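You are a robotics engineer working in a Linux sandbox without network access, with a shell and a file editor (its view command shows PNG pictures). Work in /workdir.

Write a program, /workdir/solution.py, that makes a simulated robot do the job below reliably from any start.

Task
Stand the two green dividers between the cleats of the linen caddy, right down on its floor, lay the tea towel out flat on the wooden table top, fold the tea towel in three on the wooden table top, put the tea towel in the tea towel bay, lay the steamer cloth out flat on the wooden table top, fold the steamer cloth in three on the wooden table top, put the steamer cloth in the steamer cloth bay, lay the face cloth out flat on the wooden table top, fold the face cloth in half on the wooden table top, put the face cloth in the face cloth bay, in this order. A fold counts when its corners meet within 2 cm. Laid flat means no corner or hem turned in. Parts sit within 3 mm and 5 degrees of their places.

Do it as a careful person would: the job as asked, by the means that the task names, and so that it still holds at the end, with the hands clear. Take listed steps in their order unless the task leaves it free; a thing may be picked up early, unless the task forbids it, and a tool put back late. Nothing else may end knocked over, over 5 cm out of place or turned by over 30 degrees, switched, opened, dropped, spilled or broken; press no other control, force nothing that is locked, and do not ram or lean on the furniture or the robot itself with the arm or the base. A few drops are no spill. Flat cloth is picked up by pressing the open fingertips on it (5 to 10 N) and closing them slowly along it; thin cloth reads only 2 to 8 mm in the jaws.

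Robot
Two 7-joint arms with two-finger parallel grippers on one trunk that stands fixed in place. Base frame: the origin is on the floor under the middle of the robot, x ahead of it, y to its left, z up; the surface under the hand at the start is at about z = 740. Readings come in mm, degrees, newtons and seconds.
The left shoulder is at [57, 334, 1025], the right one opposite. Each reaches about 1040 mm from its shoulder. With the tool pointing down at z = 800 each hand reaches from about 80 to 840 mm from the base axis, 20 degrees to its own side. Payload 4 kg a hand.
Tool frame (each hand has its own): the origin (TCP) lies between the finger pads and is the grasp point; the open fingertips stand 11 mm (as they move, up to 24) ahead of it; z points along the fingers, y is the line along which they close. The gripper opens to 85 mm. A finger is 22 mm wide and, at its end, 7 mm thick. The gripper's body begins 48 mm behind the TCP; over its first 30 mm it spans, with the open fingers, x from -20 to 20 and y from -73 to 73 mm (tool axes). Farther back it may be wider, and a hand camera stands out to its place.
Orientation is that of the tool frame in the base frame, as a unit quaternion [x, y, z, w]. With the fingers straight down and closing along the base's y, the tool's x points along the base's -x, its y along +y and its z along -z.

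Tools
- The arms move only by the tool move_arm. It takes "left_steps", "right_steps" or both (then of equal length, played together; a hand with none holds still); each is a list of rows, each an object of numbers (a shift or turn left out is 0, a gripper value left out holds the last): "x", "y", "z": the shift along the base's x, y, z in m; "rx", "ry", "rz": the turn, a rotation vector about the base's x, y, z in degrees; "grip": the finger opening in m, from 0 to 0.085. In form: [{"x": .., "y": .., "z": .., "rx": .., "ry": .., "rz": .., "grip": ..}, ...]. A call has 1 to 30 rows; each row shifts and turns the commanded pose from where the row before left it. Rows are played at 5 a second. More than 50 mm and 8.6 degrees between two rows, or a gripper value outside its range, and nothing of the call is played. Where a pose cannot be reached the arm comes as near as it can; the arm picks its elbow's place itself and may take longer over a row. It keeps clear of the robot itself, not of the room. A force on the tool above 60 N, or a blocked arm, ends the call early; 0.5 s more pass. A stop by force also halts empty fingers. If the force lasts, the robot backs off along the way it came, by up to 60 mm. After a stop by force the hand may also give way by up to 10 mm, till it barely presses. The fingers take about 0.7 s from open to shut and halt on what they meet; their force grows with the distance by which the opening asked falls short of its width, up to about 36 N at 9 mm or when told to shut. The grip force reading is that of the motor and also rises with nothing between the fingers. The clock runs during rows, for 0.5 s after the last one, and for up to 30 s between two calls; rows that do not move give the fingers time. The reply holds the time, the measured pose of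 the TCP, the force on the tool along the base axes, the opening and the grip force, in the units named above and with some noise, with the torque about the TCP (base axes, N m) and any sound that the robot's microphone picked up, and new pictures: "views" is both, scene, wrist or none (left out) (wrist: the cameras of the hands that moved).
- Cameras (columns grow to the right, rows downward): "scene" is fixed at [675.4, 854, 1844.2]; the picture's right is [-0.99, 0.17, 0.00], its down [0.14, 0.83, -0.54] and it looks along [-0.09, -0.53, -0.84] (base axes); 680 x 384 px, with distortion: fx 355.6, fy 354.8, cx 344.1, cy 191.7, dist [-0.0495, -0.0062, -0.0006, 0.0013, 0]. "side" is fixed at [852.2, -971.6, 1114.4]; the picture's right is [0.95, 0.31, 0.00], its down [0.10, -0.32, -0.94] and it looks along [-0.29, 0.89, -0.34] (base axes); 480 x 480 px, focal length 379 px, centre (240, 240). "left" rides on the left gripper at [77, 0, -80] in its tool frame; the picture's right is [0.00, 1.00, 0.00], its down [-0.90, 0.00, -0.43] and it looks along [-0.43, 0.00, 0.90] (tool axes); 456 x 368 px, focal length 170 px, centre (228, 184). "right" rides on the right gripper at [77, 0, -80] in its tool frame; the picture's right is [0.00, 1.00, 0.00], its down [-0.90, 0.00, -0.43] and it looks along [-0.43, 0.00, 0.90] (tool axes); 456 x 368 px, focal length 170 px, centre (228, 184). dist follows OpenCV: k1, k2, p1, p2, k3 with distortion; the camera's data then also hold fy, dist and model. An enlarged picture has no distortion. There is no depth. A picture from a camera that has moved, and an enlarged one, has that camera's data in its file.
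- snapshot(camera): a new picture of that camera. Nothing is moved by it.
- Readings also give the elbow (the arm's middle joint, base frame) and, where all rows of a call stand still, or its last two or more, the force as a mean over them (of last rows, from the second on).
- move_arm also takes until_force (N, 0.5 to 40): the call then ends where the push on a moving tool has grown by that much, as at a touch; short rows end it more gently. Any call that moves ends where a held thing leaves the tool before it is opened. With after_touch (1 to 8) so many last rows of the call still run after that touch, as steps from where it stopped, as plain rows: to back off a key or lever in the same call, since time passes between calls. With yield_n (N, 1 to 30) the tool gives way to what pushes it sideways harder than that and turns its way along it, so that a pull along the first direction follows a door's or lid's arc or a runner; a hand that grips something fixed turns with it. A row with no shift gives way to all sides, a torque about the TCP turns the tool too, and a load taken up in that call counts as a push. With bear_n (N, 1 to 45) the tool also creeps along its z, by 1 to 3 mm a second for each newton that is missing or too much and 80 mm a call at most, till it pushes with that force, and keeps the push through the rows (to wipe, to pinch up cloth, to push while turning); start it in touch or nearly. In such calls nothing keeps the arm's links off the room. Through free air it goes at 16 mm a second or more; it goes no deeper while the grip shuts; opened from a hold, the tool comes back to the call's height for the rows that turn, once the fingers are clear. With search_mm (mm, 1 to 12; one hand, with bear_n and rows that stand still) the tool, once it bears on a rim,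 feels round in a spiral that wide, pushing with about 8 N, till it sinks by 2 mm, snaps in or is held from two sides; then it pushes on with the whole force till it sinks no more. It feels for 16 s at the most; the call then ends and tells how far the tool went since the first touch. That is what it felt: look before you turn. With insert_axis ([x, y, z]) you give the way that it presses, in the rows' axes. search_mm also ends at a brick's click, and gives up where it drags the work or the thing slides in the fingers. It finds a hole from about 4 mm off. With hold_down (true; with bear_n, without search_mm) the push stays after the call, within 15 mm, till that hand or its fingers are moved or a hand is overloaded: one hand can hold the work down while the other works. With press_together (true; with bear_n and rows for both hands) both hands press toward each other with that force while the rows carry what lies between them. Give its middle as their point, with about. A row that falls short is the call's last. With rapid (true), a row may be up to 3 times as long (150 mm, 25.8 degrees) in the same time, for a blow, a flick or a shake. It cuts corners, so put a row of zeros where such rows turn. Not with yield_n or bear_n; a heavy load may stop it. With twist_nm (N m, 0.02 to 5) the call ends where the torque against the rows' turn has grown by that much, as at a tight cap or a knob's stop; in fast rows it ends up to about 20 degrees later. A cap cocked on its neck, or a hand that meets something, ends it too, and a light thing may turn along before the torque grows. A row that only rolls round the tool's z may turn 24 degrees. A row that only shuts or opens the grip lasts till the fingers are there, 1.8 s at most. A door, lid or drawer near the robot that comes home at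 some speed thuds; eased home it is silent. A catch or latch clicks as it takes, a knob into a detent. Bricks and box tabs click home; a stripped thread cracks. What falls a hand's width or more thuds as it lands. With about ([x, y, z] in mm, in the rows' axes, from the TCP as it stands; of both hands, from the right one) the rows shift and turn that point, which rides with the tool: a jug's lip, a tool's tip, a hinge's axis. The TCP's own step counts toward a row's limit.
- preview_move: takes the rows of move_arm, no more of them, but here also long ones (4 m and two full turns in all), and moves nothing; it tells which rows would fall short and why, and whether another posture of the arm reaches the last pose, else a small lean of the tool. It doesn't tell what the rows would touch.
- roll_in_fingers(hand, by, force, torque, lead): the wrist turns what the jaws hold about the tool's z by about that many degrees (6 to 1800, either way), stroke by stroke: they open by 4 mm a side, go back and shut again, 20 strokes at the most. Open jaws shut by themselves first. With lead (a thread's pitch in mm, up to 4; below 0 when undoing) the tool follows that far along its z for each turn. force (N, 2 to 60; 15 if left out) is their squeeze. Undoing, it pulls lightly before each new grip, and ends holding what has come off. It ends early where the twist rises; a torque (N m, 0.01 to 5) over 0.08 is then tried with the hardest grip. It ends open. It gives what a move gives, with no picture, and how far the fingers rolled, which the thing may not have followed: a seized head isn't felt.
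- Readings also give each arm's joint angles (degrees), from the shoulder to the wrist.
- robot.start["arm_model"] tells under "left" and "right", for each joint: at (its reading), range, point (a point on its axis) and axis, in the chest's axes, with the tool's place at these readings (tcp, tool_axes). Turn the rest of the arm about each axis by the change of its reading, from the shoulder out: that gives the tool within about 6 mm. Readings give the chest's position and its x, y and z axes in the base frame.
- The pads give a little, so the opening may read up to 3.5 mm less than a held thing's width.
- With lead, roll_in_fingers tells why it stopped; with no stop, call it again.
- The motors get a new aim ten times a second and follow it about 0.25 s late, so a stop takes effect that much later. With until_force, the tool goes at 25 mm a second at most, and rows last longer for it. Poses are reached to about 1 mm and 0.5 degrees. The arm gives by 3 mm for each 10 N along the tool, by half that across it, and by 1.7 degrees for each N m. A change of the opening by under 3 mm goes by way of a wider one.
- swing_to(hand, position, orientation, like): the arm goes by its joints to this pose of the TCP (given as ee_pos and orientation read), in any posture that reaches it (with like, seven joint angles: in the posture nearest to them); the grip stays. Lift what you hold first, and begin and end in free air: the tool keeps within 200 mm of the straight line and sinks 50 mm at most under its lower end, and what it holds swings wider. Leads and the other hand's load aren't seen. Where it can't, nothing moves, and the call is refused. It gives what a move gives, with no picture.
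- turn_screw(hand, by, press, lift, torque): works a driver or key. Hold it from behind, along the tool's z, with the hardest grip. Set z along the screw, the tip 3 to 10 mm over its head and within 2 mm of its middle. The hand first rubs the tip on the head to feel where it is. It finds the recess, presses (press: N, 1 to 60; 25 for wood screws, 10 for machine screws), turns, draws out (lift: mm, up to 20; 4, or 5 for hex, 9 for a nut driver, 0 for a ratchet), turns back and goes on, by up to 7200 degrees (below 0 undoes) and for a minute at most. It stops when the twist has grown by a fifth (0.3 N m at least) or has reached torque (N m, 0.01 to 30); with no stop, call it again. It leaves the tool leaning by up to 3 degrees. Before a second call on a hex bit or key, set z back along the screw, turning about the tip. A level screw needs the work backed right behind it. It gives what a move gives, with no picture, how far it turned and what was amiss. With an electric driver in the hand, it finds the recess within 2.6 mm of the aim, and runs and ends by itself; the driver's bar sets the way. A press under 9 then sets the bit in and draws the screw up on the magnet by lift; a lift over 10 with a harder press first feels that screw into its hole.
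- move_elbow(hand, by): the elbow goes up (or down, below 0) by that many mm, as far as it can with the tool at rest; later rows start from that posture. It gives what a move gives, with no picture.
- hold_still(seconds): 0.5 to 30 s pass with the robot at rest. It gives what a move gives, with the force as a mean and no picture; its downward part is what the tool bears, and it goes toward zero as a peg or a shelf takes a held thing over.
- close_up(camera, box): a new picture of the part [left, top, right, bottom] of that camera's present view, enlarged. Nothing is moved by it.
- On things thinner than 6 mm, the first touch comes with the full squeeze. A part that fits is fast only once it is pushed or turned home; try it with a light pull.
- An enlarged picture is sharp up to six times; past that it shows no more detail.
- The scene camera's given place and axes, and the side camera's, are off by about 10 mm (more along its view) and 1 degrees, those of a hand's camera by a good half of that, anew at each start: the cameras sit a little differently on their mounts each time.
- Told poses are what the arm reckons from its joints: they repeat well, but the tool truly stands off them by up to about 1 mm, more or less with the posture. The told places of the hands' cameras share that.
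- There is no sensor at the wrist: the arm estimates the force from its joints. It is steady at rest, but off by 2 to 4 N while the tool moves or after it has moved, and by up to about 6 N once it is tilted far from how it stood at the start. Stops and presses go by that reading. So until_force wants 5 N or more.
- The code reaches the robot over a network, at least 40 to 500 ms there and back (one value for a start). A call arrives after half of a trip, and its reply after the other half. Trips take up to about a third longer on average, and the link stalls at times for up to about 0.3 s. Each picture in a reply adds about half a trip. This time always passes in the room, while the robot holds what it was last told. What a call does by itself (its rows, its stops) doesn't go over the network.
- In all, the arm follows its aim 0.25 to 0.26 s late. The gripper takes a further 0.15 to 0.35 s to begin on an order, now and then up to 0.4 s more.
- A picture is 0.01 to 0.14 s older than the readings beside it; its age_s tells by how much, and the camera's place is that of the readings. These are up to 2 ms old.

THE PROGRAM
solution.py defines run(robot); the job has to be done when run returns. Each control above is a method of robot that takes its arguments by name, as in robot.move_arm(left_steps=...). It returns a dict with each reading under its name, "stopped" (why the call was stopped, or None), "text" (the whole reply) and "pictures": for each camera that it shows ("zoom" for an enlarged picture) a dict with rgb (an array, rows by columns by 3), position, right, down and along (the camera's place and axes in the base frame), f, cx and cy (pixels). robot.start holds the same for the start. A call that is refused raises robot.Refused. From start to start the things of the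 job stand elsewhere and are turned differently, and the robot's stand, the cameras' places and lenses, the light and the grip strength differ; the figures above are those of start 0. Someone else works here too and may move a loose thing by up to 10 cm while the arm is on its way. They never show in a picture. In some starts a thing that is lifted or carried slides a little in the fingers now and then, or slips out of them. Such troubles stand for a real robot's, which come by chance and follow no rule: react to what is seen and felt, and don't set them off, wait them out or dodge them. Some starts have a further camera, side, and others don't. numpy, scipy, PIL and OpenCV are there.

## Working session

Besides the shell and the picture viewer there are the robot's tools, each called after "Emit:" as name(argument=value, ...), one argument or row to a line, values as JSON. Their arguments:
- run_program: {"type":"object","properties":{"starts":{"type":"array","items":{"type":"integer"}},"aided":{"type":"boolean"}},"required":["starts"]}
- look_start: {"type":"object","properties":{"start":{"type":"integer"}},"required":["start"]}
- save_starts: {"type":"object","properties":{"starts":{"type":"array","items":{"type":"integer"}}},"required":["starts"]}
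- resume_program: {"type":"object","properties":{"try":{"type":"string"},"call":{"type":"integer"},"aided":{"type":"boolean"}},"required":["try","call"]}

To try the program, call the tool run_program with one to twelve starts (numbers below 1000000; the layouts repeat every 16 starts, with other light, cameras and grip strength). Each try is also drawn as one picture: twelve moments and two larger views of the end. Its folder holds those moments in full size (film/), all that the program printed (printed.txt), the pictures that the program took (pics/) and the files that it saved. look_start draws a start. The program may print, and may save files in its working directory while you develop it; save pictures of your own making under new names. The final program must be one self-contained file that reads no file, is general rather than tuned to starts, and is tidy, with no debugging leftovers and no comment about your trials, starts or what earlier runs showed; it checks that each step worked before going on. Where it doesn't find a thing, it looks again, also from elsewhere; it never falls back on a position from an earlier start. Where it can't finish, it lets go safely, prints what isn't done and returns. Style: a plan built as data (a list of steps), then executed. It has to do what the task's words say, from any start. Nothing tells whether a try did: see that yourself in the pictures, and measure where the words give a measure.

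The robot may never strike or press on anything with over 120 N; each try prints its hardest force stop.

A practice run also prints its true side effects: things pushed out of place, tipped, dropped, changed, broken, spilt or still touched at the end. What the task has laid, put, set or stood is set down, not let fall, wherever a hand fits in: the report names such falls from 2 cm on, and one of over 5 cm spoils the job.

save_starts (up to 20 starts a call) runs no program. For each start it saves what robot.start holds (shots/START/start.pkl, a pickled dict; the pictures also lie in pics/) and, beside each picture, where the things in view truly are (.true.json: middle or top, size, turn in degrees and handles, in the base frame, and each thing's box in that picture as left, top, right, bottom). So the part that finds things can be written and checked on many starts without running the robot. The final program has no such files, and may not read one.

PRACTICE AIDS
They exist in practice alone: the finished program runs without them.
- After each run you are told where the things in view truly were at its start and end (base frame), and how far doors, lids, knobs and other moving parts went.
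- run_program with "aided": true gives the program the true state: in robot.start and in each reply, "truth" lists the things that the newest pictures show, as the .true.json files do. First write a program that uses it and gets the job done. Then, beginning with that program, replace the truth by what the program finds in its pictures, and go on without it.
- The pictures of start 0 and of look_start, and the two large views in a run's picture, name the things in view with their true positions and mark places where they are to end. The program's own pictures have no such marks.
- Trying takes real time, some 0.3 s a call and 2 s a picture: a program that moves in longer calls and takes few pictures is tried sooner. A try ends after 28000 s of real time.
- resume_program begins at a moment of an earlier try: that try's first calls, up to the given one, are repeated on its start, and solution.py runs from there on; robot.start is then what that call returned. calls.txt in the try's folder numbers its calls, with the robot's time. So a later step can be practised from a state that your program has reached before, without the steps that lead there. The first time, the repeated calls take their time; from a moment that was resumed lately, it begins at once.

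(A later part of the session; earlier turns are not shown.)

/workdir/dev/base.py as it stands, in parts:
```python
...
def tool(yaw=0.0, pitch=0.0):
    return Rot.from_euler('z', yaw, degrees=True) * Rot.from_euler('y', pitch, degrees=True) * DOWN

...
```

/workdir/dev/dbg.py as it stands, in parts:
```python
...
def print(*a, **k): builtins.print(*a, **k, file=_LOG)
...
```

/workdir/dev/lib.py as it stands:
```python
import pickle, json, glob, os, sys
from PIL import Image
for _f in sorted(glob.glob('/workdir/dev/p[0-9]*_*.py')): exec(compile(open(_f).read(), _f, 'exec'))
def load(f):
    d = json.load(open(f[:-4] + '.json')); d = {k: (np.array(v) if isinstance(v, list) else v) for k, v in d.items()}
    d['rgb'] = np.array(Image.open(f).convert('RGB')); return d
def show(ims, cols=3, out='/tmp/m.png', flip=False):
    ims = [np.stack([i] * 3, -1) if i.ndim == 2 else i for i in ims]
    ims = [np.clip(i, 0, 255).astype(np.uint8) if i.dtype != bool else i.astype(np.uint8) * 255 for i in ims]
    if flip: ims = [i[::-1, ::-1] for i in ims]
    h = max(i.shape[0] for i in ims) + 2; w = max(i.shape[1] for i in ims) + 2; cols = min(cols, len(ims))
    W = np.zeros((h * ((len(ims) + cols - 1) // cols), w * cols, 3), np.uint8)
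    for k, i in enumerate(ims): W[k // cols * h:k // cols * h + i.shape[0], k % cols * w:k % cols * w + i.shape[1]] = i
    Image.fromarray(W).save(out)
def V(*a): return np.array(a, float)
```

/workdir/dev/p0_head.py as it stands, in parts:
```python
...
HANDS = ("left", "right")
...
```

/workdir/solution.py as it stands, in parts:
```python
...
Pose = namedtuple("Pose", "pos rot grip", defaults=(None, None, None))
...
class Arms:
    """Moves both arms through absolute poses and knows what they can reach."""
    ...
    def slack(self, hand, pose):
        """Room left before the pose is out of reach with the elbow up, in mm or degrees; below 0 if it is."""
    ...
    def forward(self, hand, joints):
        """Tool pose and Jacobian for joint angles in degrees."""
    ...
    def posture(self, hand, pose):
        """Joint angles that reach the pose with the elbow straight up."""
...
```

View /tmp/m.png

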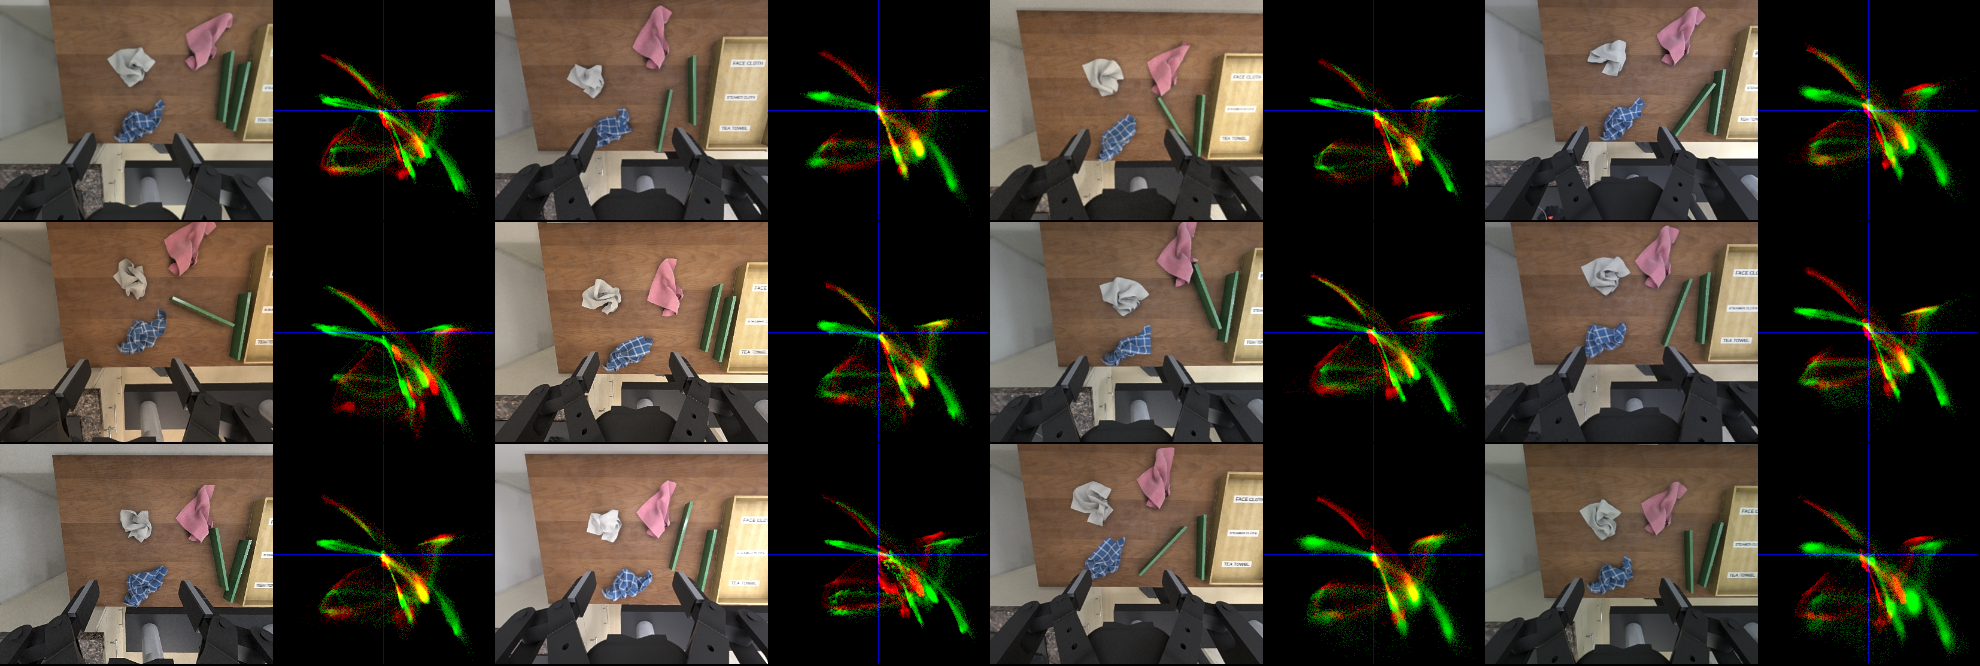

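```bash
cd /workdir; cat > dev/p2_view.py <<'EOF'


# ---------------------------------------------------------------- pictures

FINGER_SHADOW = [(-0.50, 0.20), (-0.34, 0.20), (-0.36, 0.45), (-0.52, 0.72), (0.52, 0.72), (0.36, 0.45), (0.34, 0.20),
                 (0.50, 0.20), (0.85, 0.50), (1.5, 0.55), (1.5, 1.3), (-1.5, 1.3), (-1.5, 0.55), (-0.85, 0.50)]

WOOD, PINE, GREEN, BLUE, PINK, GREY = range(6)
COLOURS = np.array([(0.29, -0.24, 0.0), (0.13, -0.42, 0.10), (-0.33, -0.30, -0.08),
                    (-0.28, 0.25, 0.0), (0.38, 0.09, 0.08), (0.01, -0.01, 0.14)], np.float32)


def disc(radius):
    return cv2.getStructuringElement(cv2.MORPH_ELLIPSE, (2 * round(radius) + 1,) * 2)


def morph(mask, operation, radius):
    return cv2.morphologyEx(mask.astype(np.uint8), operation, disc(radius)) > 0


def blobs(mask):
    """The connected parts of a mask, largest first."""
    _, labels, stats, _ = cv2.connectedComponentsWithStats(mask.astype(np.uint8))
    return (labels == 1 + k for k in np.argsort(-stats[1:, cv2.CC_STAT_AREA]))


class View:
    """One picture with the geometry of its hand camera; mount is the correction of the camera's told place."""

    def __init__(self, picture, mount):
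        self.picture = picture
        told = Rotation.from_matrix(np.transpose([picture[k] for k in ("right", "down", "along")]))
        self.axes = (told * Rotation.from_rotvec(mount[3:], degrees=True)).as_matrix()
        self.eye = picture["position"] + told.apply(mount[:3])
        self.focal = picture["f"]
        self.centre = np.array([picture["cx"], picture["cy"]]) - 0.5

    def pixels(self, points):
        local = (np.asarray(points, float) - self.eye) @ self.axes
        return local[..., :2] / np.maximum(local[..., 2:], 1.0) * self.focal + self.centre

    def on_level(self, pixels, z):
        slopes = (np.asarray(pixels, float) - self.centre) / self.focal
        rays = np.concatenate([slopes, np.ones_like(slopes[..., :1])], -1) @ self.axes.T
        return (self.eye + rays * (z - self.eye[2]) / rays[..., 2:])[..., :2]

    def clear_part(self):
        """The pixels that the hand's own open fingers do not cover."""
        clear = np.ones(self.picture["rgb"].shape[:2], np.uint8)
        cv2.fillPoly(clear, [np.int32(np.array(FINGER_SHADOW) * self.focal + self.centre)], 0)
        return cv2.erode(clear, disc(1), borderValue=0)


class Plan:
    """A view redrawn as a map of one level: rows run along x, columns along y."""

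    def __init__(self, view, low, high, z, cell=1.0):
        self.view, self.low, self.z, self.cell = view, np.array(low, float), z, cell
        xs, ys = (np.arange(a, b, cell) for a, b in zip(low, high))
        grid = np.stack(np.broadcast_arrays(xs[:, None], ys[None, :], z), -1)
        where = view.pixels(grid).astype(np.float32)
        self.rgb = cv2.remap(view.picture["rgb"], where, None, cv2.INTER_CUBIC)
        self.seen = cv2.remap(view.clear_part(), where, None, cv2.INTER_NEAREST) > 0

    def xy(self, cells):
        """Base-frame places of (column, row) cells."""
        return self.low + np.asarray(cells, float)[..., ::-1] * self.cell

    def cells(self, xy):
        return ((np.asarray(xy, float) - self.low) / self.cell)[..., ::-1]

    def classes(self):
        """The nearest of COLOURS for each cell, -1 where unseen; the colours adapt to the light of this picture."""
        logs = np.log(cv2.GaussianBlur(self.rgb.astype(np.float32), (0, 0), 0.8) + 4)
        colour = np.stack([logs[..., 0] - logs[..., 1], logs[..., 2] - logs[..., 1], 0.25 * (logs.mean(-1) - 4.6)], -1)
        nearest = lambda values, centres: np.argmin([((values - c) ** 2).sum(-1) for c in centres], 0)
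        sample, centres = colour[self.seen][::17], COLOURS.copy()
        for _ in range(3):
            labels = nearest(sample, centres)
            for k in range(len(centres)):
                if (labels == k).sum() * self.cell ** 2 > 300:
                    centres[k] = COLOURS[k] + np.clip(np.median(sample[labels == k], 0) - COLOURS[k], -0.09, 0.09)
        return np.where(self.seen, nearest(colour, centres), -1)

    def grain(self):
        grey = np.log(self.rgb.astype(np.float32).sum(-1) + 30)
        return cv2.GaussianBlur(grey, (0, 0), 1.0) - cv2.GaussianBlur(grey, (0, 0), 5.0)


def grain_matches(one, other, search):
    """Places in two plans of equal extent at which the same patch of wood grain shows."""
    half = 20
    grains = [p.grain() for p in (one, other)]
    bare = [cv2.erode(np.uint8(morph(p.classes() == WOOD, cv2.MORPH_CLOSE, 2)), np.ones((2 * half + 15,) * 2), borderValue=0) for p in (one, other)]
    room = half + search
    pairs = []
    for r, c in itertools.product(*(range(room, n - room, half) for n in one.seen.shape)):
        if bare[0][r, c] and bare[1][r, c]:
            fit = cv2.matchTemplate(grains[1][r - room:r + room, c - room:c + room], grains[0][r - half:r + half, c - half:c + half], cv2.TM_CCOEFF_NORMED)
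            _, best, _, (u, v) = cv2.minMaxLoc(fit)
            if best > 0.5 and 0 < u < 2 * search and 0 < v < 2 * search:
                peak = [(a - b) / (2 * (a + b - 2 * best) - 1e-9) for a, b in (fit[v, [u - 1, u + 1]], fit[[v - 1, v + 1], u])]
                pairs.append([(c, r), (c + u - search + peak[0], r + v - search + peak[1])])
    return one.xy(np.reshape(pairs, (-1, 2, 2)) - 0.5)


def camera_mount(pictures, low, high, z):
    """The correction of a hand camera's place that makes the table look the same in all these pictures."""
    mount = np.zeros(6)
    for search in (22, 4):
        plans = [Plan(View(p, mount), low, high, z, 1.3) for p in pictures]
        links = []
        for pair in itertools.combinations(range(len(plans)), 2):
            places = grain_matches(plans[pair[0]], plans[pair[1]], search)
            links.append([(k, plans[k].view.pixels(np.insert(places[:, side], 2, z, 1))) for side, k in enumerate(pair)])

        def misfit(trial):
            views = [View(p, trial) for p in pictures]
            gaps = [views[i].on_level(a, z) - views[j].on_level(b, z) for (i, a), (j, b) in links]
            return np.r_[np.concatenate(gaps).ravel(), trial / (6, 6, 6, 0.7, 0.7, 0.7)]

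        for scale in (5.0, 1.0):
            mount = least_squares(misfit, mount, loss="cauchy", f_scale=scale, diff_step=None, x_scale=(6, 6, 6, 1, 1, 1)).x
    return mount, int((np.abs(misfit(mount)) < 1).sum() // 2), len(misfit(mount)) // 2
EOF
cat > /tmp/c2.py <<'EOF'
exec(open('/workdir/dev/lib.py').read())
import time
PAL=np.array([(90,60,40),(220,190,110),(0,200,0),(40,80,255),(255,100,180),(230,230,230),(0,0,0)],np.uint8)
ims=[];M={}
for s in (0,1,2,3,4,5,6,9,26,27,28,29):
    log,truth=pickle.load(open(f'runs/004_start{s}/cal.pkl','rb'))
    T=truth['wooden table top'][0]['top']
    low,high=(T[0]-337,T[1]-590),(T[0]+337,T[1]+590)
    for h in HANDS:
        pics=[l[3] for l in log if l[0]==h and abs(l[3]['f']-log[0 if h=='left' else 1][3]['f'])<1][:4]
        t=time.process_time()
        m,n,N=camera_mount(pics,low,high,740.)
        M[s,h]=m
        print(s,h,np.round(m,2),n,N,'%.1fs'%(time.process_time()-t), round(pics[0]['f'],1))
        if h=='left':
            P=Plan(View(pics[0],m),low,high,740.,2.5); ims.append(PAL[P.classes()])
pickle.dump(M,open('/tmp/mounts.pkl','wb'))
show(ims,4,flip=True)
EOF
python3 /tmp/c2.py
```

```text
0 left [ 2.2  -2.64  2.81 -0.46  0.28 -0.13] 624 682 2.8s 170.2
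0 right [-0.24 -3.77  1.49 -0.28  0.32  0.11] 23 24 2.6s 170.2
1 left [-2.74  2.58 -0.23 -0.43 -0.23  0.21] 535 615 2.9s 170.2
1 right [ 3.09 -3.76 -3.98 -0.23 -0.06 -0.05] 36 38 2.6s 170.2
2 left [-1.74  0.73 -2.2  -0.04  0.52 -0.27] 330 506 2.8s 170.2
2 right [ 3.1  -5.21  1.49 -0.06 -0.12  0.68] 63 68 2.6s 170.2
3 left [ -1.96   1.61 -10.45  -0.61   0.08  -0.08] 754 765 2.9s 170.2
3 right [ 2.44  2.98 -1.67  0.09 -0.49 -0.76] 46 57 2.6s 170.2
4 left [ 6.19 -4.51  6.51  0.    0.26  0.47] 498 526 2.9s 170.2
4 right [-1.76  2.47 -7.64 -0.07 -0.2   0.25] 138 145 2.7s 170.2
5 left [-2.21 -0.92 -8.75 -0.12 -0.51 -0.21] 626 642 2.9s 170.2
5 right [0.16 1.94 5.32 0.02 0.6  0.43] 22 26 2.6s 170.2
6 left [-0.2  -2.31 -1.57  0.24  0.38  0.47] 566 612 2.9s 170.2
6 right [-0.92 -2.7  -6.68  0.2  -0.31  0.67] 52 56 2.6s 170.2
9 left [-2.5   5.81  4.65 -0.35  0.23  0.28] 445 618 2.9s 170.2
9 right [-3.7  -3.09  8.98  0.27  0.23 -0.16] 21 23 2.5s 170.2
26 left [-2.23 -3.56  7.4   0.28 -0.31 -0.31] 533 590 2.8s 170.2
26 right [-0.33  2.28 -5.32  0.55 -0.07 -0.52] 77 83 2.6s 170.2
27 left [-2.71  4.47  2.5   0.21 -0.32 -0.41] 594 604 2.9s 170.2
27 right [-2.69  1.11 -7.87 -0.25 -0.22 -0.02] 62 64 2.6s 170.2
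28 left [-3.56  5.25 -7.04  0.28  0.78 -0.96] 472 624 2.9s 170.2
28 right [-1.37 -5.74 -1.47 -0.02 -0.18 -0.69] 21 25 2.6s 170.2
29 left [-1.63 -2.48 -0.18  0.32  0.47 -0.2 ] 598 602 2.9s 170.2
29 right [ 4.27 -2.8   0.35  0.06 -0.77 -0.57] 9 12 2.6s 170.2
```

View /tmp/m.png

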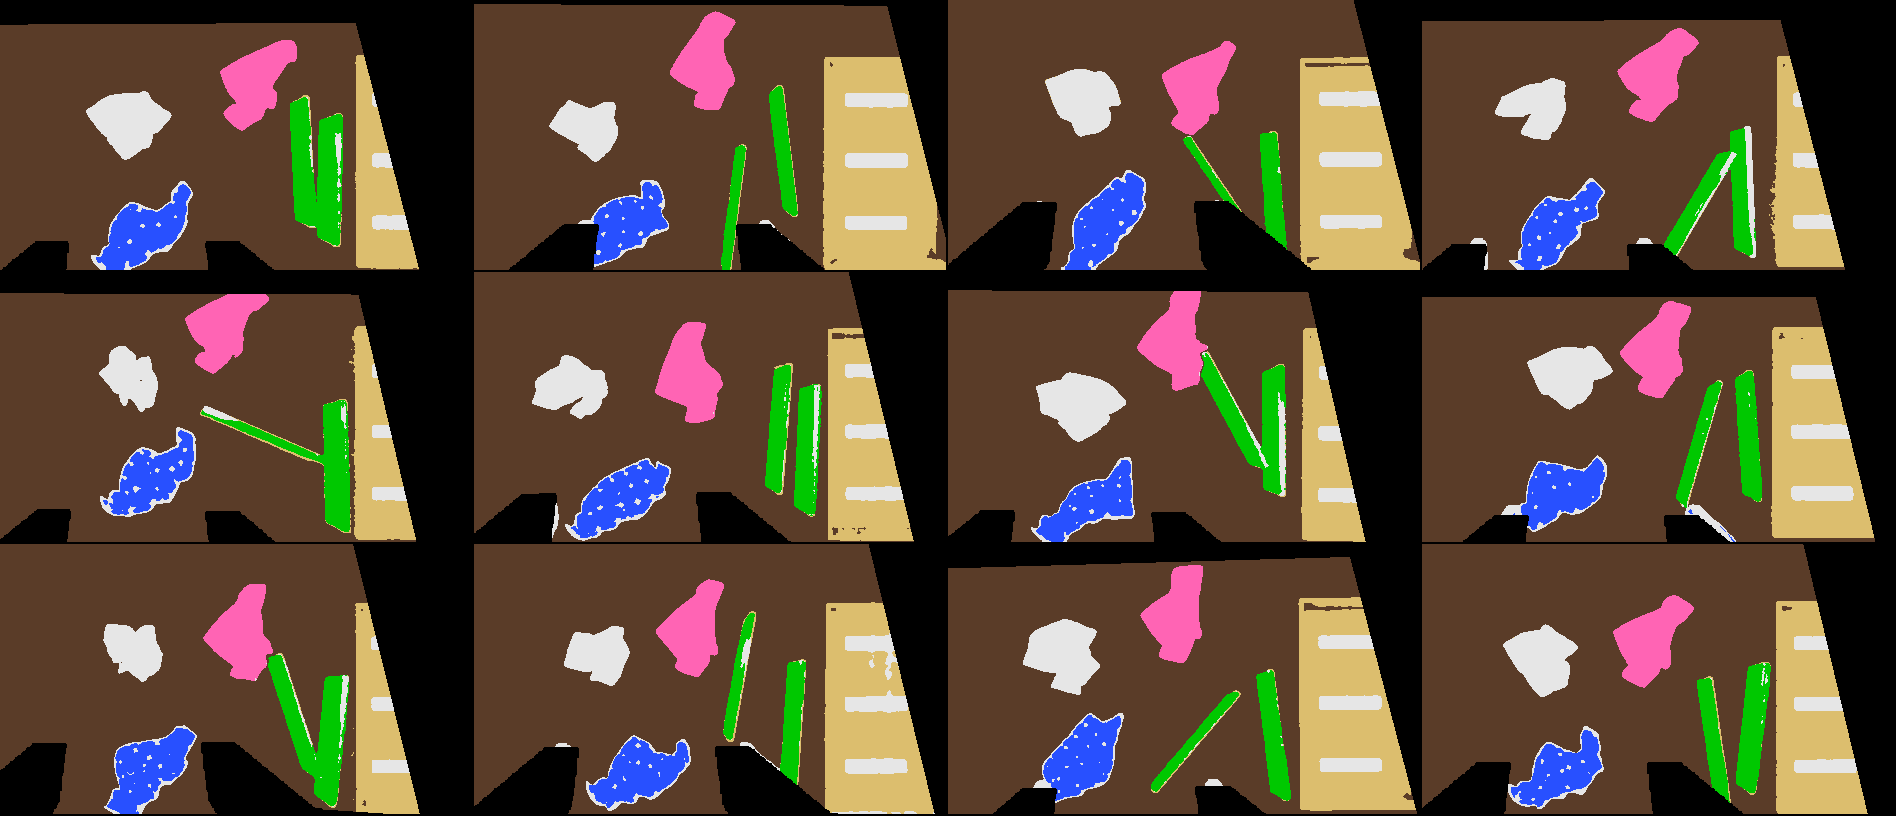

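```bash
cd /workdir; python3 - <<'EOF'
import re
s=open('dev/p2_view.py').read()
s=s.replace("""FINGER_SHADOW = [(-0.50, 0.20), (-0.34, 0.20), (-0.36, 0.45), (-0.52, 0.72), (0.52, 0.72), (0.36, 0.45), (0.34, 0.20),
                 (0.50, 0.20), (0.85, 0.50), (1.5, 0.55), (1.5, 1.3), (-1.5, 1.3), (-1.5, 0.55), (-0.85, 0.50)]""",
"""HAND_OUTLINE = [(0.0, 0.66), (0.42, 0.66), (0.28, 0.42), (0.26, 0.12), (0.56, 0.12), (0.92, 0.42), (1.6, 0.62), (1.6, 1.3), (0.0, 1.3)]""")
s=s.replace("""        cv2.fillPoly(clear, [np.int32(np.array(FINGER_SHADOW) * self.focal + self.centre)], 0)
""","""        for side in (1, -1):
            cv2.fillPoly(clear, [np.int32(np.array(HAND_OUTLINE) * (side, 1) * self.focal + self.centre)], 0)
""")
s=s.replace("def grain_matches(one, other, search):","def grain_matches(one, other, surface, search):")
s=s.replace("morph(p.classes() == WOOD, cv2.MORPH_CLOSE, 2)","morph(np.isin(p.classes(), surface), cv2.MORPH_CLOSE, 2)")
s=s.replace("def camera_mount(pictures, low, high, z):","def camera_mount(pictures, low, high, z, surface):").replace("plans[pair[1]], search)","plans[pair[1]], surface, search)")
open('dev/p2_view.py','w').write(s)
EOF
cat > /tmp/c2.py <<'EOF'
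exec(open('/workdir/dev/lib.py').read())
import time
ims=[];M=pickle.load(open('/tmp/mounts.pkl','rb'))
for s in (0,1,2,3,4,5,6,9,26,27,28,29):
    log,truth=pickle.load(open(f'runs/004_start{s}/cal.pkl','rb'))
    C=np.array(truth['linen caddy'][0]['centre'])
    h='right'
    pics=[l[3] for l in log if l[0]==h][:4]
    m,n,N=camera_mount(pics,C[:2]-(262,180),C[:2]+(262,180),746.,(PINE,GREY))
    print(s,np.round(M[s,h],2),np.round(m,2),n,N, C); M[s,h]=m
    out=[]
    for p in pics:
        P=Plan(View(p,m),C[:2]-(232,150),C[:2]+(232,150),746.,0.7)
        g=morph(morph(P.classes()==GREY,cv2.MORPH_CLOSE,6),cv2.MORPH_OPEN,8)
        L=[]
        for b in itertools.islice(blobs(g),3):
            r=cv2.minAreaRect(np.argwhere(b)[:,::-1].astype(np.float32)); L.append(np.r_[P.xy(r[0])-C[:2],np.sort(r[1])*0.7])
        print('    ',np.round(sorted(L,key=lambda l:l[0]),1).tolist())
    if s in (1,4):
        for p in pics[1:]:
            ims.append(Plan(View(p,m),C[:2]-(110,175),C[:2]+(110,175),767.,0.6).rgb)
pickle.dump(M,open('/tmp/mounts.pkl','wb'))
show(ims,3,flip=True)
EOF
python3 /tmp/c2.py
```

```text
0 [-0.24 -3.77  1.49 -0.28  0.32  0.11] [ 0.24 -3.78  2.43 -0.26  0.21  0.25] 503 508 [ 584. -260.  762.]
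     [[-149.0, -0.6, 32.9, 151.9], [3.5, -0.9, 32.9, 152.6], [153.7, -0.6, 32.2, 151.9]]
     [[-149.8, -0.9, 31.5, 151.2], [3.5, -0.9, 32.9, 151.2], [153.3, -0.6, 31.5, 150.5]]
     [[-149.0, -0.9, 31.5, 151.2], [3.9, -1.2, 32.2, 151.9], [153.3, -0.9, 32.9, 151.2]]
     [[-149.4, -0.6, 30.8, 150.5], [3.9, -0.9, 32.2, 151.2], [153.7, -38.4, 32.2, 74.9]]
1 [ 3.09 -3.76 -3.98 -0.23 -0.06 -0.05] [ 5.06 -4.29 -3.97 -0.27 -0.27 -0.02] 379 380 [ 534. -110.  762.]
     [[-149.0, -42.6, 32.9, 66.5], [3.9, 0.1, 32.2, 151.9], [153.7, -0.2, 32.2, 151.2]]
     [[-148.4, 0.1, 31.5, 150.5], [3.9, 0.1, 32.2, 150.5], [153.2, -0.2, 31.2, 149.9]]
     [[-149.0, 0.1, 31.5, 150.5], [3.9, -0.2, 32.2, 151.2], [153.0, -0.6, 32.2, 150.5]]
     [[-148.4, 0.1, 31.5, 149.1], [4.2, 0.1, 31.5, 150.5], [153.3, -18.1, 31.5, 114.1]]
2 [ 3.1  -5.21  1.49 -0.06 -0.12  0.68] [ 3.12 -3.3   2.69  0.22 -0.16  0.17] 400 428 [ 485. -160.  762.]
     [[-149.0, -16.3, 33.5, 120.6], [3.5, 0.8, 34.3, 153.3], [153.3, 1.9, 34.1, 152.8]]
     [[-149.0, -0.2, 31.9, 150.1], [3.2, 1.2, 32.2, 151.2], [152.6, 1.9, 31.5, 151.2]]
     [[-148.7, 0.5, 32.2, 151.2], [4.2, 0.8, 32.9, 151.9], [153.0, 1.5, 32.2, 150.5]]
     [[-148.4, -0.2, 31.5, 149.8], [3.9, 1.2, 32.2, 151.2], [153.7, -10.0, 32.2, 127.4]]
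3 [ 2.44  2.98 -1.67  0.09 -0.49 -0.76] [ 1.54  3.1   0.97  0.17 -0.39 -0.96] 438 448 [ 585. -260.  762.]
     [[-149.3, 0.1, 34.7, 152.0], [3.5, 0.5, 35.7, 152.6], [152.5, 1.2, 34.0, 152.6]]
     [[-149.4, 0.1, 32.2, 150.5], [2.9, 0.5, 32.9, 151.2], [151.6, 1.2, 32.2, 151.2]]
     [[-149.4, -0.2, 32.2, 151.2], [3.2, 0.5, 33.6, 151.2], [152.1, 1.2, 33.6, 151.3]]
     [[-149.0, 0.1, 31.5, 150.5], [3.2, 0.9, 32.2, 150.5], [152.3, -30.6, 32.2, 87.5]]
4 [-1.76  2.47 -7.64 -0.07 -0.2   0.25] [-2.56  2.14 -7.29 -0.1  -0.08  0.17] 644 688 [ 584. -260.  762.]
     [[-149.2, -1.3, 33.5, 152.0], [4.6, -0.6, 33.6, 153.3], [154.4, 0.8, 33.0, 152.0]]
     [[-149.0, -1.6, 31.5, 151.2], [4.6, -0.6, 32.2, 151.9], [154.9, 0.5, 32.3, 151.4]]
     [[-149.1, -1.9, 32.0, 151.9], [4.4, -0.9, 32.9, 152.7], [154.7, 0.1, 32.7, 152.1]]
     [[-149.0, -1.6, 31.5, 151.2], [4.6, -0.6, 32.2, 151.9], [154.9, -31.7, 32.5, 87.0]]
5 [0.16 1.94 5.32 0.02 0.6  0.43] [ 2.15  1.16 10.41 -0.03  0.48  0.21] 501 523 [ 534. -210.  762.]
     [[-148.7, -0.6, 33.6, 151.9], [3.5, -0.2, 34.3, 152.6], [152.3, 0.5, 35.0, 152.6]]
     [[-148.4, -0.6, 31.5, 149.1], [3.5, -0.2, 32.9, 151.2], [151.9, 0.1, 32.1, 150.6]]
     [[-148.4, -0.9, 32.9, 151.2], [4.2, -0.2, 32.9, 151.2], [152.6, 0.1, 32.9, 150.5]]
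     [[-148.0, -0.6, 30.8, 149.1], [3.9, -0.2, 32.2, 151.2], [152.0, -19.8, 32.9, 110.6]]
6 [-0.92 -2.7  -6.68  0.2  -0.31  0.67] [-0.55 -3.03 -7.11  0.13 -0.36  0.6 ] 446 447 [ 585. -260.  762.]
     [[-150.1, 1.2, 33.6, 152.6], [3.0, 0.5, 33.8, 152.9], [152.6, -0.2, 32.9, 152.6]]
     [[-150.4, 0.9, 31.5, 150.5], [3.1, 0.5, 32.7, 151.3], [152.8, -0.2, 31.9, 151.3]]
     [[-150.4, 1.2, 32.1, 151.4], [2.9, 0.1, 32.9, 151.9], [152.6, -0.6, 32.9, 151.9]]
     [[-150.6, 1.6, 31.2, 150.6], [3.2, 0.9, 32.2, 151.9], [153.0, -37.3, 32.2, 77.0]]
9 [-3.7  -3.09  8.98  0.27  0.23 -0.16] [-2.4  -3.56  8.22  0.13 -0.02  0.1 ] 372 373 [ 584. -160.  762.]
     [[-148.0, 0.5, 35.0, 152.6], [4.9, 0.5, 35.7, 154.0], [154.4, 0.8, 33.6, 153.3]]
     [[-148.0, 0.8, 32.2, 150.5], [4.6, 0.8, 33.6, 151.9], [154.4, 0.5, 32.2, 151.2]]
     [[-148.0, 0.5, 32.2, 151.2], [4.9, 0.1, 32.9, 151.9], [154.4, 0.1, 33.6, 151.9]]
     [[-147.6, 0.8, 31.5, 150.5], [5.0, 0.8, 32.9, 151.9], [154.8, -29.2, 32.9, 91.7]]
26 [-0.33  2.28 -5.32  0.55 -0.07 -0.52] [-1.04  2.08 -3.59  0.56  0.02 -0.7 ] 476 478 [ 485. -260.  762.]
     [[-150.1, -0.6, 33.6, 151.9], [2.5, 0.1, 33.6, 151.9], [152.0, 0.9, 34.3, 151.9]]
     [[-150.4, -0.6, 31.5, 150.5], [2.5, 0.1, 32.2, 150.5], [151.6, 0.9, 32.2, 150.5]]
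     [[-150.4, -0.6, 32.0, 150.6], [2.9, -0.2, 32.9, 151.2], [152.0, 0.9, 32.9, 150.5]]
     [[-150.1, -0.2, 30.8, 149.8], [2.5, 0.1, 32.2, 150.5], [151.6, -13.1, 32.2, 122.5]]
27 [-2.69  1.11 -7.87 -0.25 -0.22 -0.02] [-1.95  0.68 -7.19 -0.31 -0.29 -0.2 ] 412 417 [ 484. -160.  762.]
     [[-149.0, -12.8, 34.3, 128.8], [3.5, -0.9, 32.9, 151.2], [153.3, -0.9, 32.9, 151.2]]
     [[-148.7, -1.2, 32.2, 150.5], [3.5, -1.2, 32.9, 150.5], [152.6, -0.9, 31.5, 149.8]]
     [[-148.7, -0.9, 32.2, 149.8], [3.9, -1.2, 32.2, 150.5], [152.6, -1.3, 32.9, 150.5]]
     [[-148.4, -0.9, 31.5, 149.8], [3.9, -0.6, 32.2, 150.5], [153.0, -6.2, 32.2, 140.7]]
28 [-1.37 -5.74 -1.47 -0.02 -0.18 -0.69] [-0.78 -4.97 -0.53  0.09 -0.21 -0.86] 398 404 [ 584. -160.  762.]
     [[-149.0, -0.9, 32.9, 151.2], [3.9, 0.1, 33.6, 151.9], [153.0, 0.8, 32.2, 151.9]]
     [[-149.0, -0.2, 31.5, 149.8], [3.2, 0.1, 32.2, 150.5], [152.6, 0.8, 31.5, 150.5]]
     [[-149.2, -0.6, 31.9, 150.6], [3.9, -0.2, 32.2, 151.2], [153.0, 0.5, 32.2, 151.2]]
     [[-149.4, -0.9, 30.8, 149.8], [3.9, 0.1, 32.2, 150.5], [153.3, -29.9, 31.5, 88.9]]
29 [ 4.27 -2.8   0.35  0.06 -0.77 -0.57] [-1.05 -1.83 -5.83  0.21 -0.51  0.  ] 349 386 [ 534. -210.  762.]
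     [[-149.8, -0.9, 35.7, 154.0], [3.5, 0.1, 35.7, 154.7], [153.5, 0.1, 35.4, 153.4]]
     [[-149.1, -0.6, 32.9, 150.5], [3.5, -0.2, 34.3, 152.6], [153.0, 0.1, 33.6, 151.9]]
     [[-149.3, -0.6, 33.4, 152.0], [3.9, -0.6, 33.6, 153.3], [153.1, -0.2, 34.1, 152.7]]
     [[-149.4, -0.2, 32.2, 151.2], [3.9, 0.1, 33.6, 151.9], [153.0, -21.9, 33.6, 107.8]]
```

View /tmp/m.png

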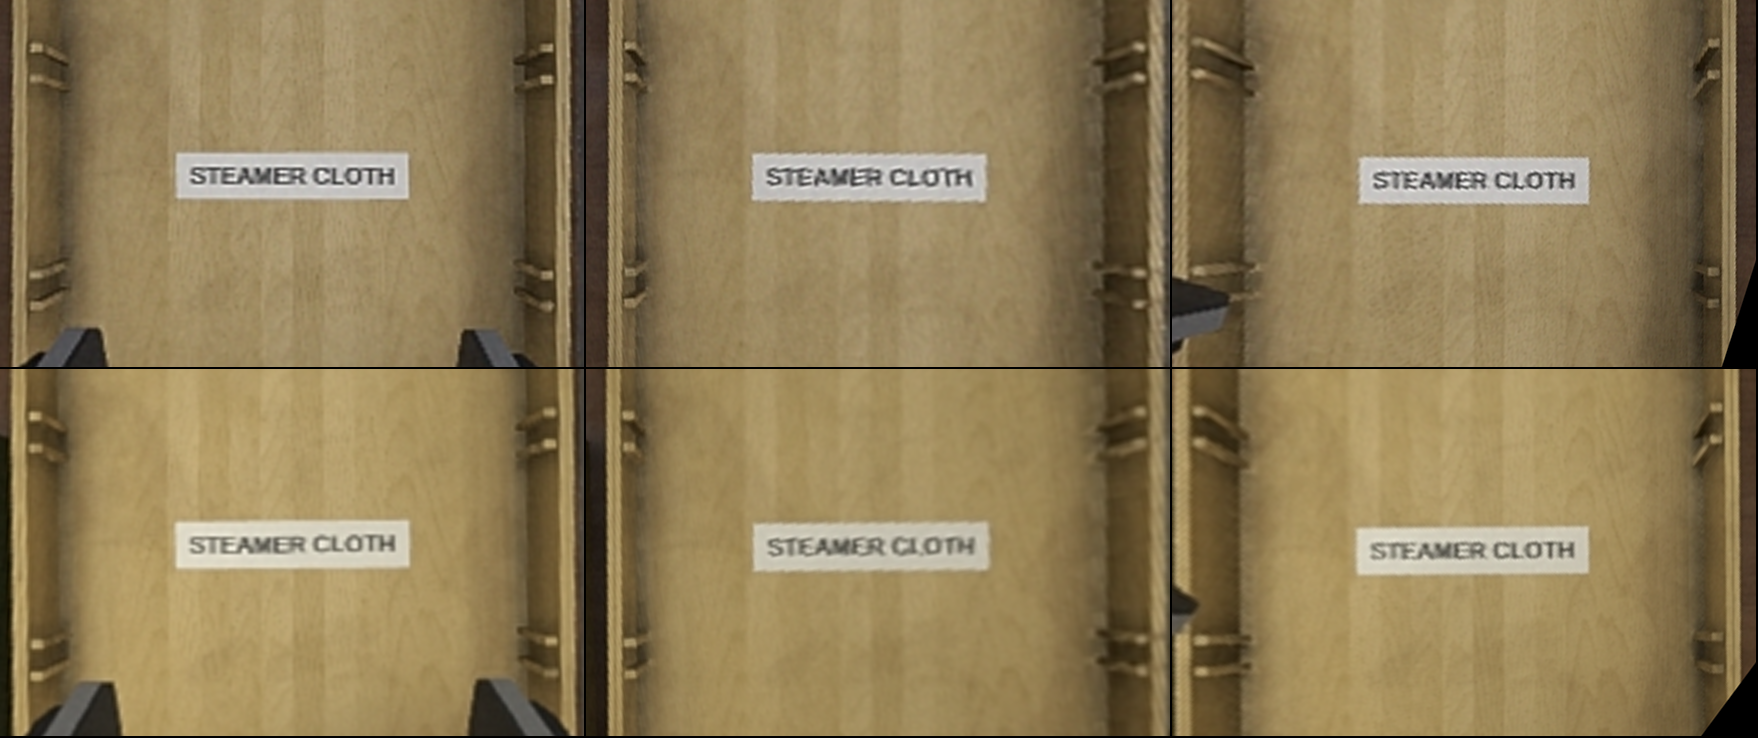

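```bash
cd /workdir; grep -h -B1 "out of reach" runs/005_start*/log.txt | cut -c1-260 | head -40; python3 - <<'EOF'
exec(open('/workdir/dev/lib.py').read())
st=pickle.load(open('shots/0/start.pkl','rb'))
print(st['arm_model']['left'])
class R: start=st
a=Arms(R)
import time
for x in (250,280,300,320,340,360):
    P=Pose(V(x,320,764),tool(0)); t=time.time(); j=a.posture('left',P); print(x,np.round(j),round(a.slack('left',P)),time.time()-t)
for x in (740,760,780,790):
    P=Pose(V(x,320,764),tool(0)); j=a.posture('left',P); print(x,np.round(j),round(a.slack('left',P)), np.round(a.forward('left',j)[0].pos))
EOF
```

```text
  #48 t=144.7 real=391 move_arm 17  L [289.4, 305.6, 802.7] F[-1.0, 0.8, 0.9] o0.0/27 j[9, 21, 4, 145, -6, 14, -44] | R [260.4, 11.8, 787.2] F[1.2, -0.9, 1.6] o0.0/25 j[58, 35, -2, 116, 3, 29, -107]
     ! left hand out of reach, approached as far as the arm can: row 16 (row 16: joint 4 at its end (1 is at the shoulder); short by 33.0 mm and 0.0 degrees)
  #50 t=146.8 real=395 move_arm 10  L [287.0, 305.7, 801.7] F[1.0, 1.1, 2.1] o22.0/0 j[1, 22, -6, 145, 10, 14, -62] | R [250.7, 9.8, 783.9] F[3.4, 2.0, -0.4] o21.6/0 j[59, 35, -2, 117, 3, 28, -108]
     ! left hand out of reach, approached as far as the arm can: row 2 (row 2: joint 4 at its end (1 is at the shoulder); short by 15.0 mm and 0.0 degrees)
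{'at': [-33.39, 27.15, -63.79, 87.49, 24.38, 80.72, 148.1], 'range': [[-175.0, 175.0], [-126.0, 126.0], [-175.0, 175.0], [2.0, 145.0], [-175.0, 175.0], [-117.0, 117.0], [-175.0, 175.0]], 'point': [[60.0, 330.0, -128.4], [57.0, 334.5, 0.0], [133.7, 392.6, 187.2], [211.1, 440.3, 377.0], [383.1, 326.5, 345.8], [471.7, 271.2, 328.6], [471.3, 270.8, 161.1]], 'axis': [[0.0, 0.0, -1.0], [-0.5504, 0.8349, 0.0], [0.381, 0.2511, 0.8898], [0.4234, 0.8082, -0.4094], [0.8378, -0.5212, -0.1624], [0.5279, 0.8493, -0.0023], [-0.0022, -0.0013, -1.0]], 'slides': [False, False, False, False, False, False, False], 'tcp': [470.9, 270.6, 19.1], 'tool_axes': [[-1.0, -0.0005, 0.0022], [-0.0005, 1.0, -0.0013], [-0.0022, -0.0013, -1.0]]}
250 [  3.  31.   0. 154.  -0.  -4.  -2.] -90 0.004589557647705078
280 [  2.  30.   0. 148.  -0.   1.  -2.] -61 0.0024471282958984375
300 [  2.  31.   0. 145.  -0.   5.  -2.] -42 0.002255678176879883
320 [  2.  31.   0. 141.  -0.   8.  -2.] -22 0.0021016597747802734
340 [  2.  32.   0. 137.  -0.  11.  -2.] -2 0.0020606517791748047
360 [  2.  33.   0. 134.  -0.  13.  -2.] 17 0.0017681121826171875
740 [ 1. 67.  0. 44. -0. 68. -1.] 37 [740. 320. 764.]
760 [ 1. 71.  0. 35. -0. 74. -1.] 17 [760. 320. 764.]
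780 [ 1. 77.  0. 22. -0. 81. -1.] -3 [780. 320. 764.]
790 [ 1. 81.  0. 11. -0. 87. -1.] -13 [790. 320. 764.]
```

```bash
cd /workdir; cat > /tmp/c3.py <<'EOF'
exec(open('/workdir/dev/lib.py').read())
ims=[];M=pickle.load(open('/tmp/mounts.pkl','rb'))
for s in (1,2,27,29):
    log,truth=pickle.load(open(f'runs/004_start{s}/cal.pkl','rb'))
    T=truth['wooden table top'][0]['top']; near=T[0]-337; edge=T[1]-252
    pics=[l[3] for l in log if l[0]=='left']
    for p in (pics[0],load(f'runs/004_start{s}/pics/000_left.png')):
        im=Plan(View(p,M[s,'left']),(near-200,edge+300),(near+200,edge+900),916.,1.5).rgb.copy()
        for k in range(0,401,100): im[min(int(k/1.5),im.shape[0]-1),:]=(255,255,0) if k==200 else (0,255,255)
        for k in range(0,600,100): im[:,int(k/1.5)]=(255,255,0) if k==300 else (0,255,255)
        ims.append(im)
show(ims,4,flip=True)
EOF
python3 /tmp/c3.py
```

```text
(no output)
```

View /tmp/m.png

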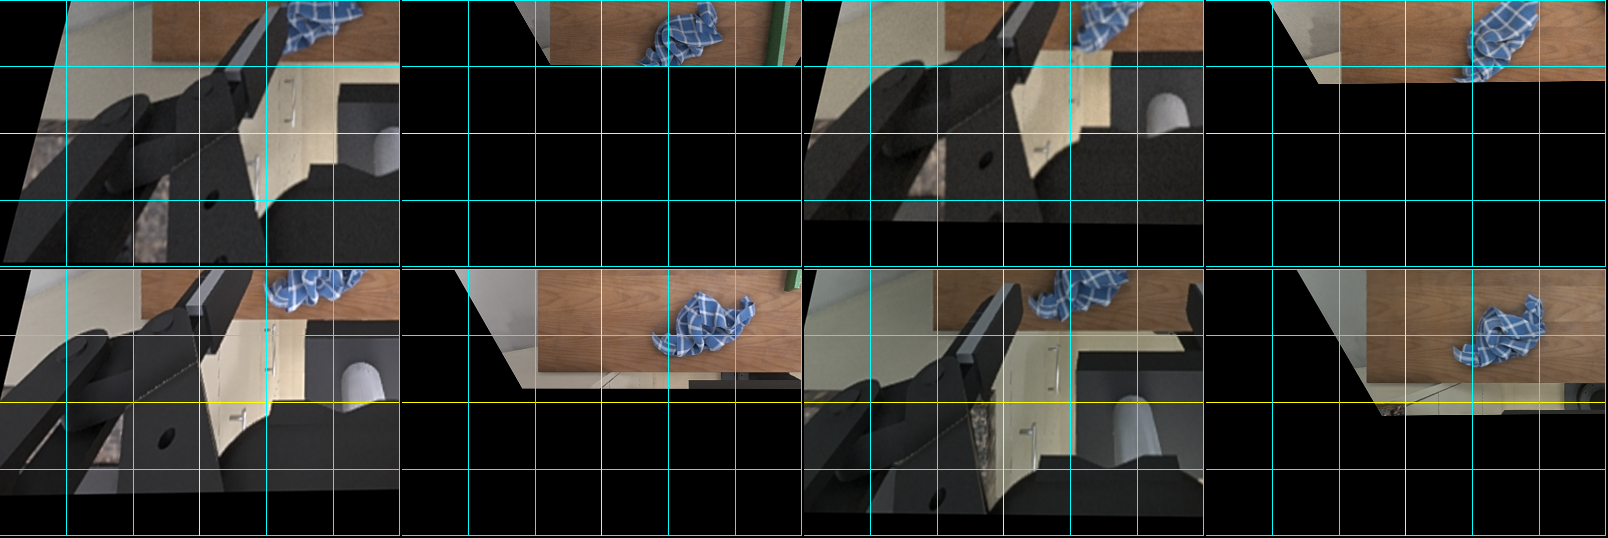

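```bash
cd /workdir; grep -h -e GAP -e LAID -e Error runs/005_start*/log.txt runs/005_start*/printed.txt | cut -c1-200; grep -h -B3 -A12 "until_force': 5" runs/005_start*/log.txt | cut -c1-250 | head -60; ls runs/005_start*/pics | tr '\n' ' '
```

```text
GAP 300 [294, 51, 274, 62]
LAID 0.34 [294, 51, 274, 62]
TypeError: cannot unpack non-iterable NoneType object
TypeError: cannot unpack non-iterable NoneType object
GAP 300 [294, 51, 274, 62]
LAID 0.34 [294, 51, 274, 62]
TypeError: cannot unpack non-iterable NoneType object
TypeError: cannot unpack non-iterable NoneType object
TypeError: cannot unpack non-iterable NoneType object
  #42 t=118.5 real=323 move_arm 3 {'bear_n': 7} L [456.0, 480.7, 773.1] F[-11.7, 14.8, 1.3] o36.0/0 j[-10, 39, 18, 112, -27, 32, -42] | R [465.1, 408.5, 771.1] F[9.4, -15.5, 1.3] o36.0/0 j[55, 77, -24, 30, 23, 50, -1]
  #43 t=132.4 real=366 move_arm 8 {'bear_n': 7} L [455.8, 478.3, 766.2] F[-11.7, 9.8, 9.6] o0.0/27 j[-11, 40, 17, 113, -28, 31, -41] | R [467.2, 415.0, 767.2] F[11.0, -11.2, 4.6] o0.0/30 j[56, 79, -23, 24, 22, 54, 0]
  #44 t=136.6 real=374 move_arm 18  L [652.2, 237.3, 1178.4] F[-0.6, 1.1, -0.4] o0.0/27 j[24, 19, 20, 67, -6, 66, -51] | R [628.3, 68.7, 1168.7] F[-0.5, 1.3, 0.1] o0.0/25 j[32, 24, -4, 69, 2, 44, -78]
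  #46 t=140.2 real=383 move_arm 9 {'until_force': 5} L [646.3, 308.7, 1181.5] F[-0.2, 0.8, 3.3] o0.0/27 j[16, 16, 20, 71, -9, 64, -41] | R [647.0, 1.3, 1180.3] F[0.9, 1.7, -1.2] o0.0/25 j[28, 25, -2, 61, 1, 58, -75]
  TRUTH tea towel [[196, 546, 752], [222, 504, 741], [480, 412, 741], [481, 474, 741]] 0.34 786.0
GAP 300 [294, 51, 274, 62]
  #48 t=144.7 real=391 move_arm 17  L [289.4, 305.6, 802.7] F[-1.0, 0.8, 0.9] o0.0/27 j[9, 21, 4, 145, -6, 14, -44] | R [260.4, 11.8, 787.2] F[1.2, -0.9, 1.6] o0.0/25 j[58, 35, -2, 116, 3, 29, -107]
     ! left hand out of reach, approached as far as the arm can: row 16 (row 16: joint 4 at its end (1 is at the shoulder); short by 33.0 mm and 0.0 degrees)
  #50 t=146.8 real=395 move_arm 10  L [287.0, 305.7, 801.7] F[1.0, 1.1, 2.1] o22.0/0 j[1, 22, -6, 145, 10, 14, -62] | R [250.7, 9.8, 783.9] F[3.4, 2.0, -0.4] o21.6/0 j[59, 35, -2, 117, 3, 28, -108]
     ! left hand out of reach, approached as far as the arm can: row 2 (row 2: joint 4 at its end (1 is at the shoulder); short by 15.0 mm and 0.0 degrees)
  #51 t=149.7 real=398 move_arm 10  L [314.4, 157.3, 1120.0] F[1.7, 2.1, 2.4] o85.2/0 j[11, -10, -27, 102, 5, 75, -38] | R [469.6, -250.6, 949.9] F[-0.5, 0.5, -1.4] o22.0/0 j[-8, 16, -25, 109, 13, 47, -24]
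  TRUTH tea towel [[196, 546, 752], [222, 504, 741], [480, 412, 741], [481, 474, 741]] 0.34 786.0
LAID 0.34 [294, 51, 274, 62]
runs/005_start0/pics: 000_left.json 000_left.png 000_right.json 000_right.png 000_scene.json 000_scene.png 000_side.json 000_side.png 005_left.json 005_left.png 006_right.json 006_right.png  runs/005_start1/pics: 000_left.json 000_left.png 000_right.json 000_right.png 000_scene.json 000_scene.png 000_side.json 000_side.png 005_left.json 005_left.png 006_right.json 006_right.png 045_zoom.json 045_zoom.png  runs/005_start2/pics: 000_left.json 000_left.png 000_right.json 000_right.png 000_scene.json 000_scene.png 000_side.json 000_side.png 005_left.json 005_left.png 006_right.json 006_right.png 043_zoom.json 043_zoom.png 054_zoom.json 054_zoom.png 062_zoom.json 062_zoom.png 065_zoom.json 065_zoom.png 067_zoom.json 067_zoom.png 071_zoom.json 071_zoom.png  runs/005_start3/pics: 000_left.json 000_left.png 000_right.json 000_right.png 000_scene.json 000_scene.png 000_side.json 000_side.png 005_left.json 005_left.png 006_right.json 006_right.png 045_zoom.json 045_zoom.png  runs/005_start4/pics: 000_left.json 000_left.png 000_right.json 000_right.png 000_scene.json 000_scene.png 000_side.json 000_side.png 005_left.json 005_left.png 006_right.json 006_right.png  runs/005_start5/pics: 000_left.json 000_left.png 000_right.json 000_right.png 000_scene.json 000_scene.png 000_side.json 000_side.png 005_left.json 005_left.png 006_right.json 006_right.png 044_zoom.json 044_zoom.png 
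```

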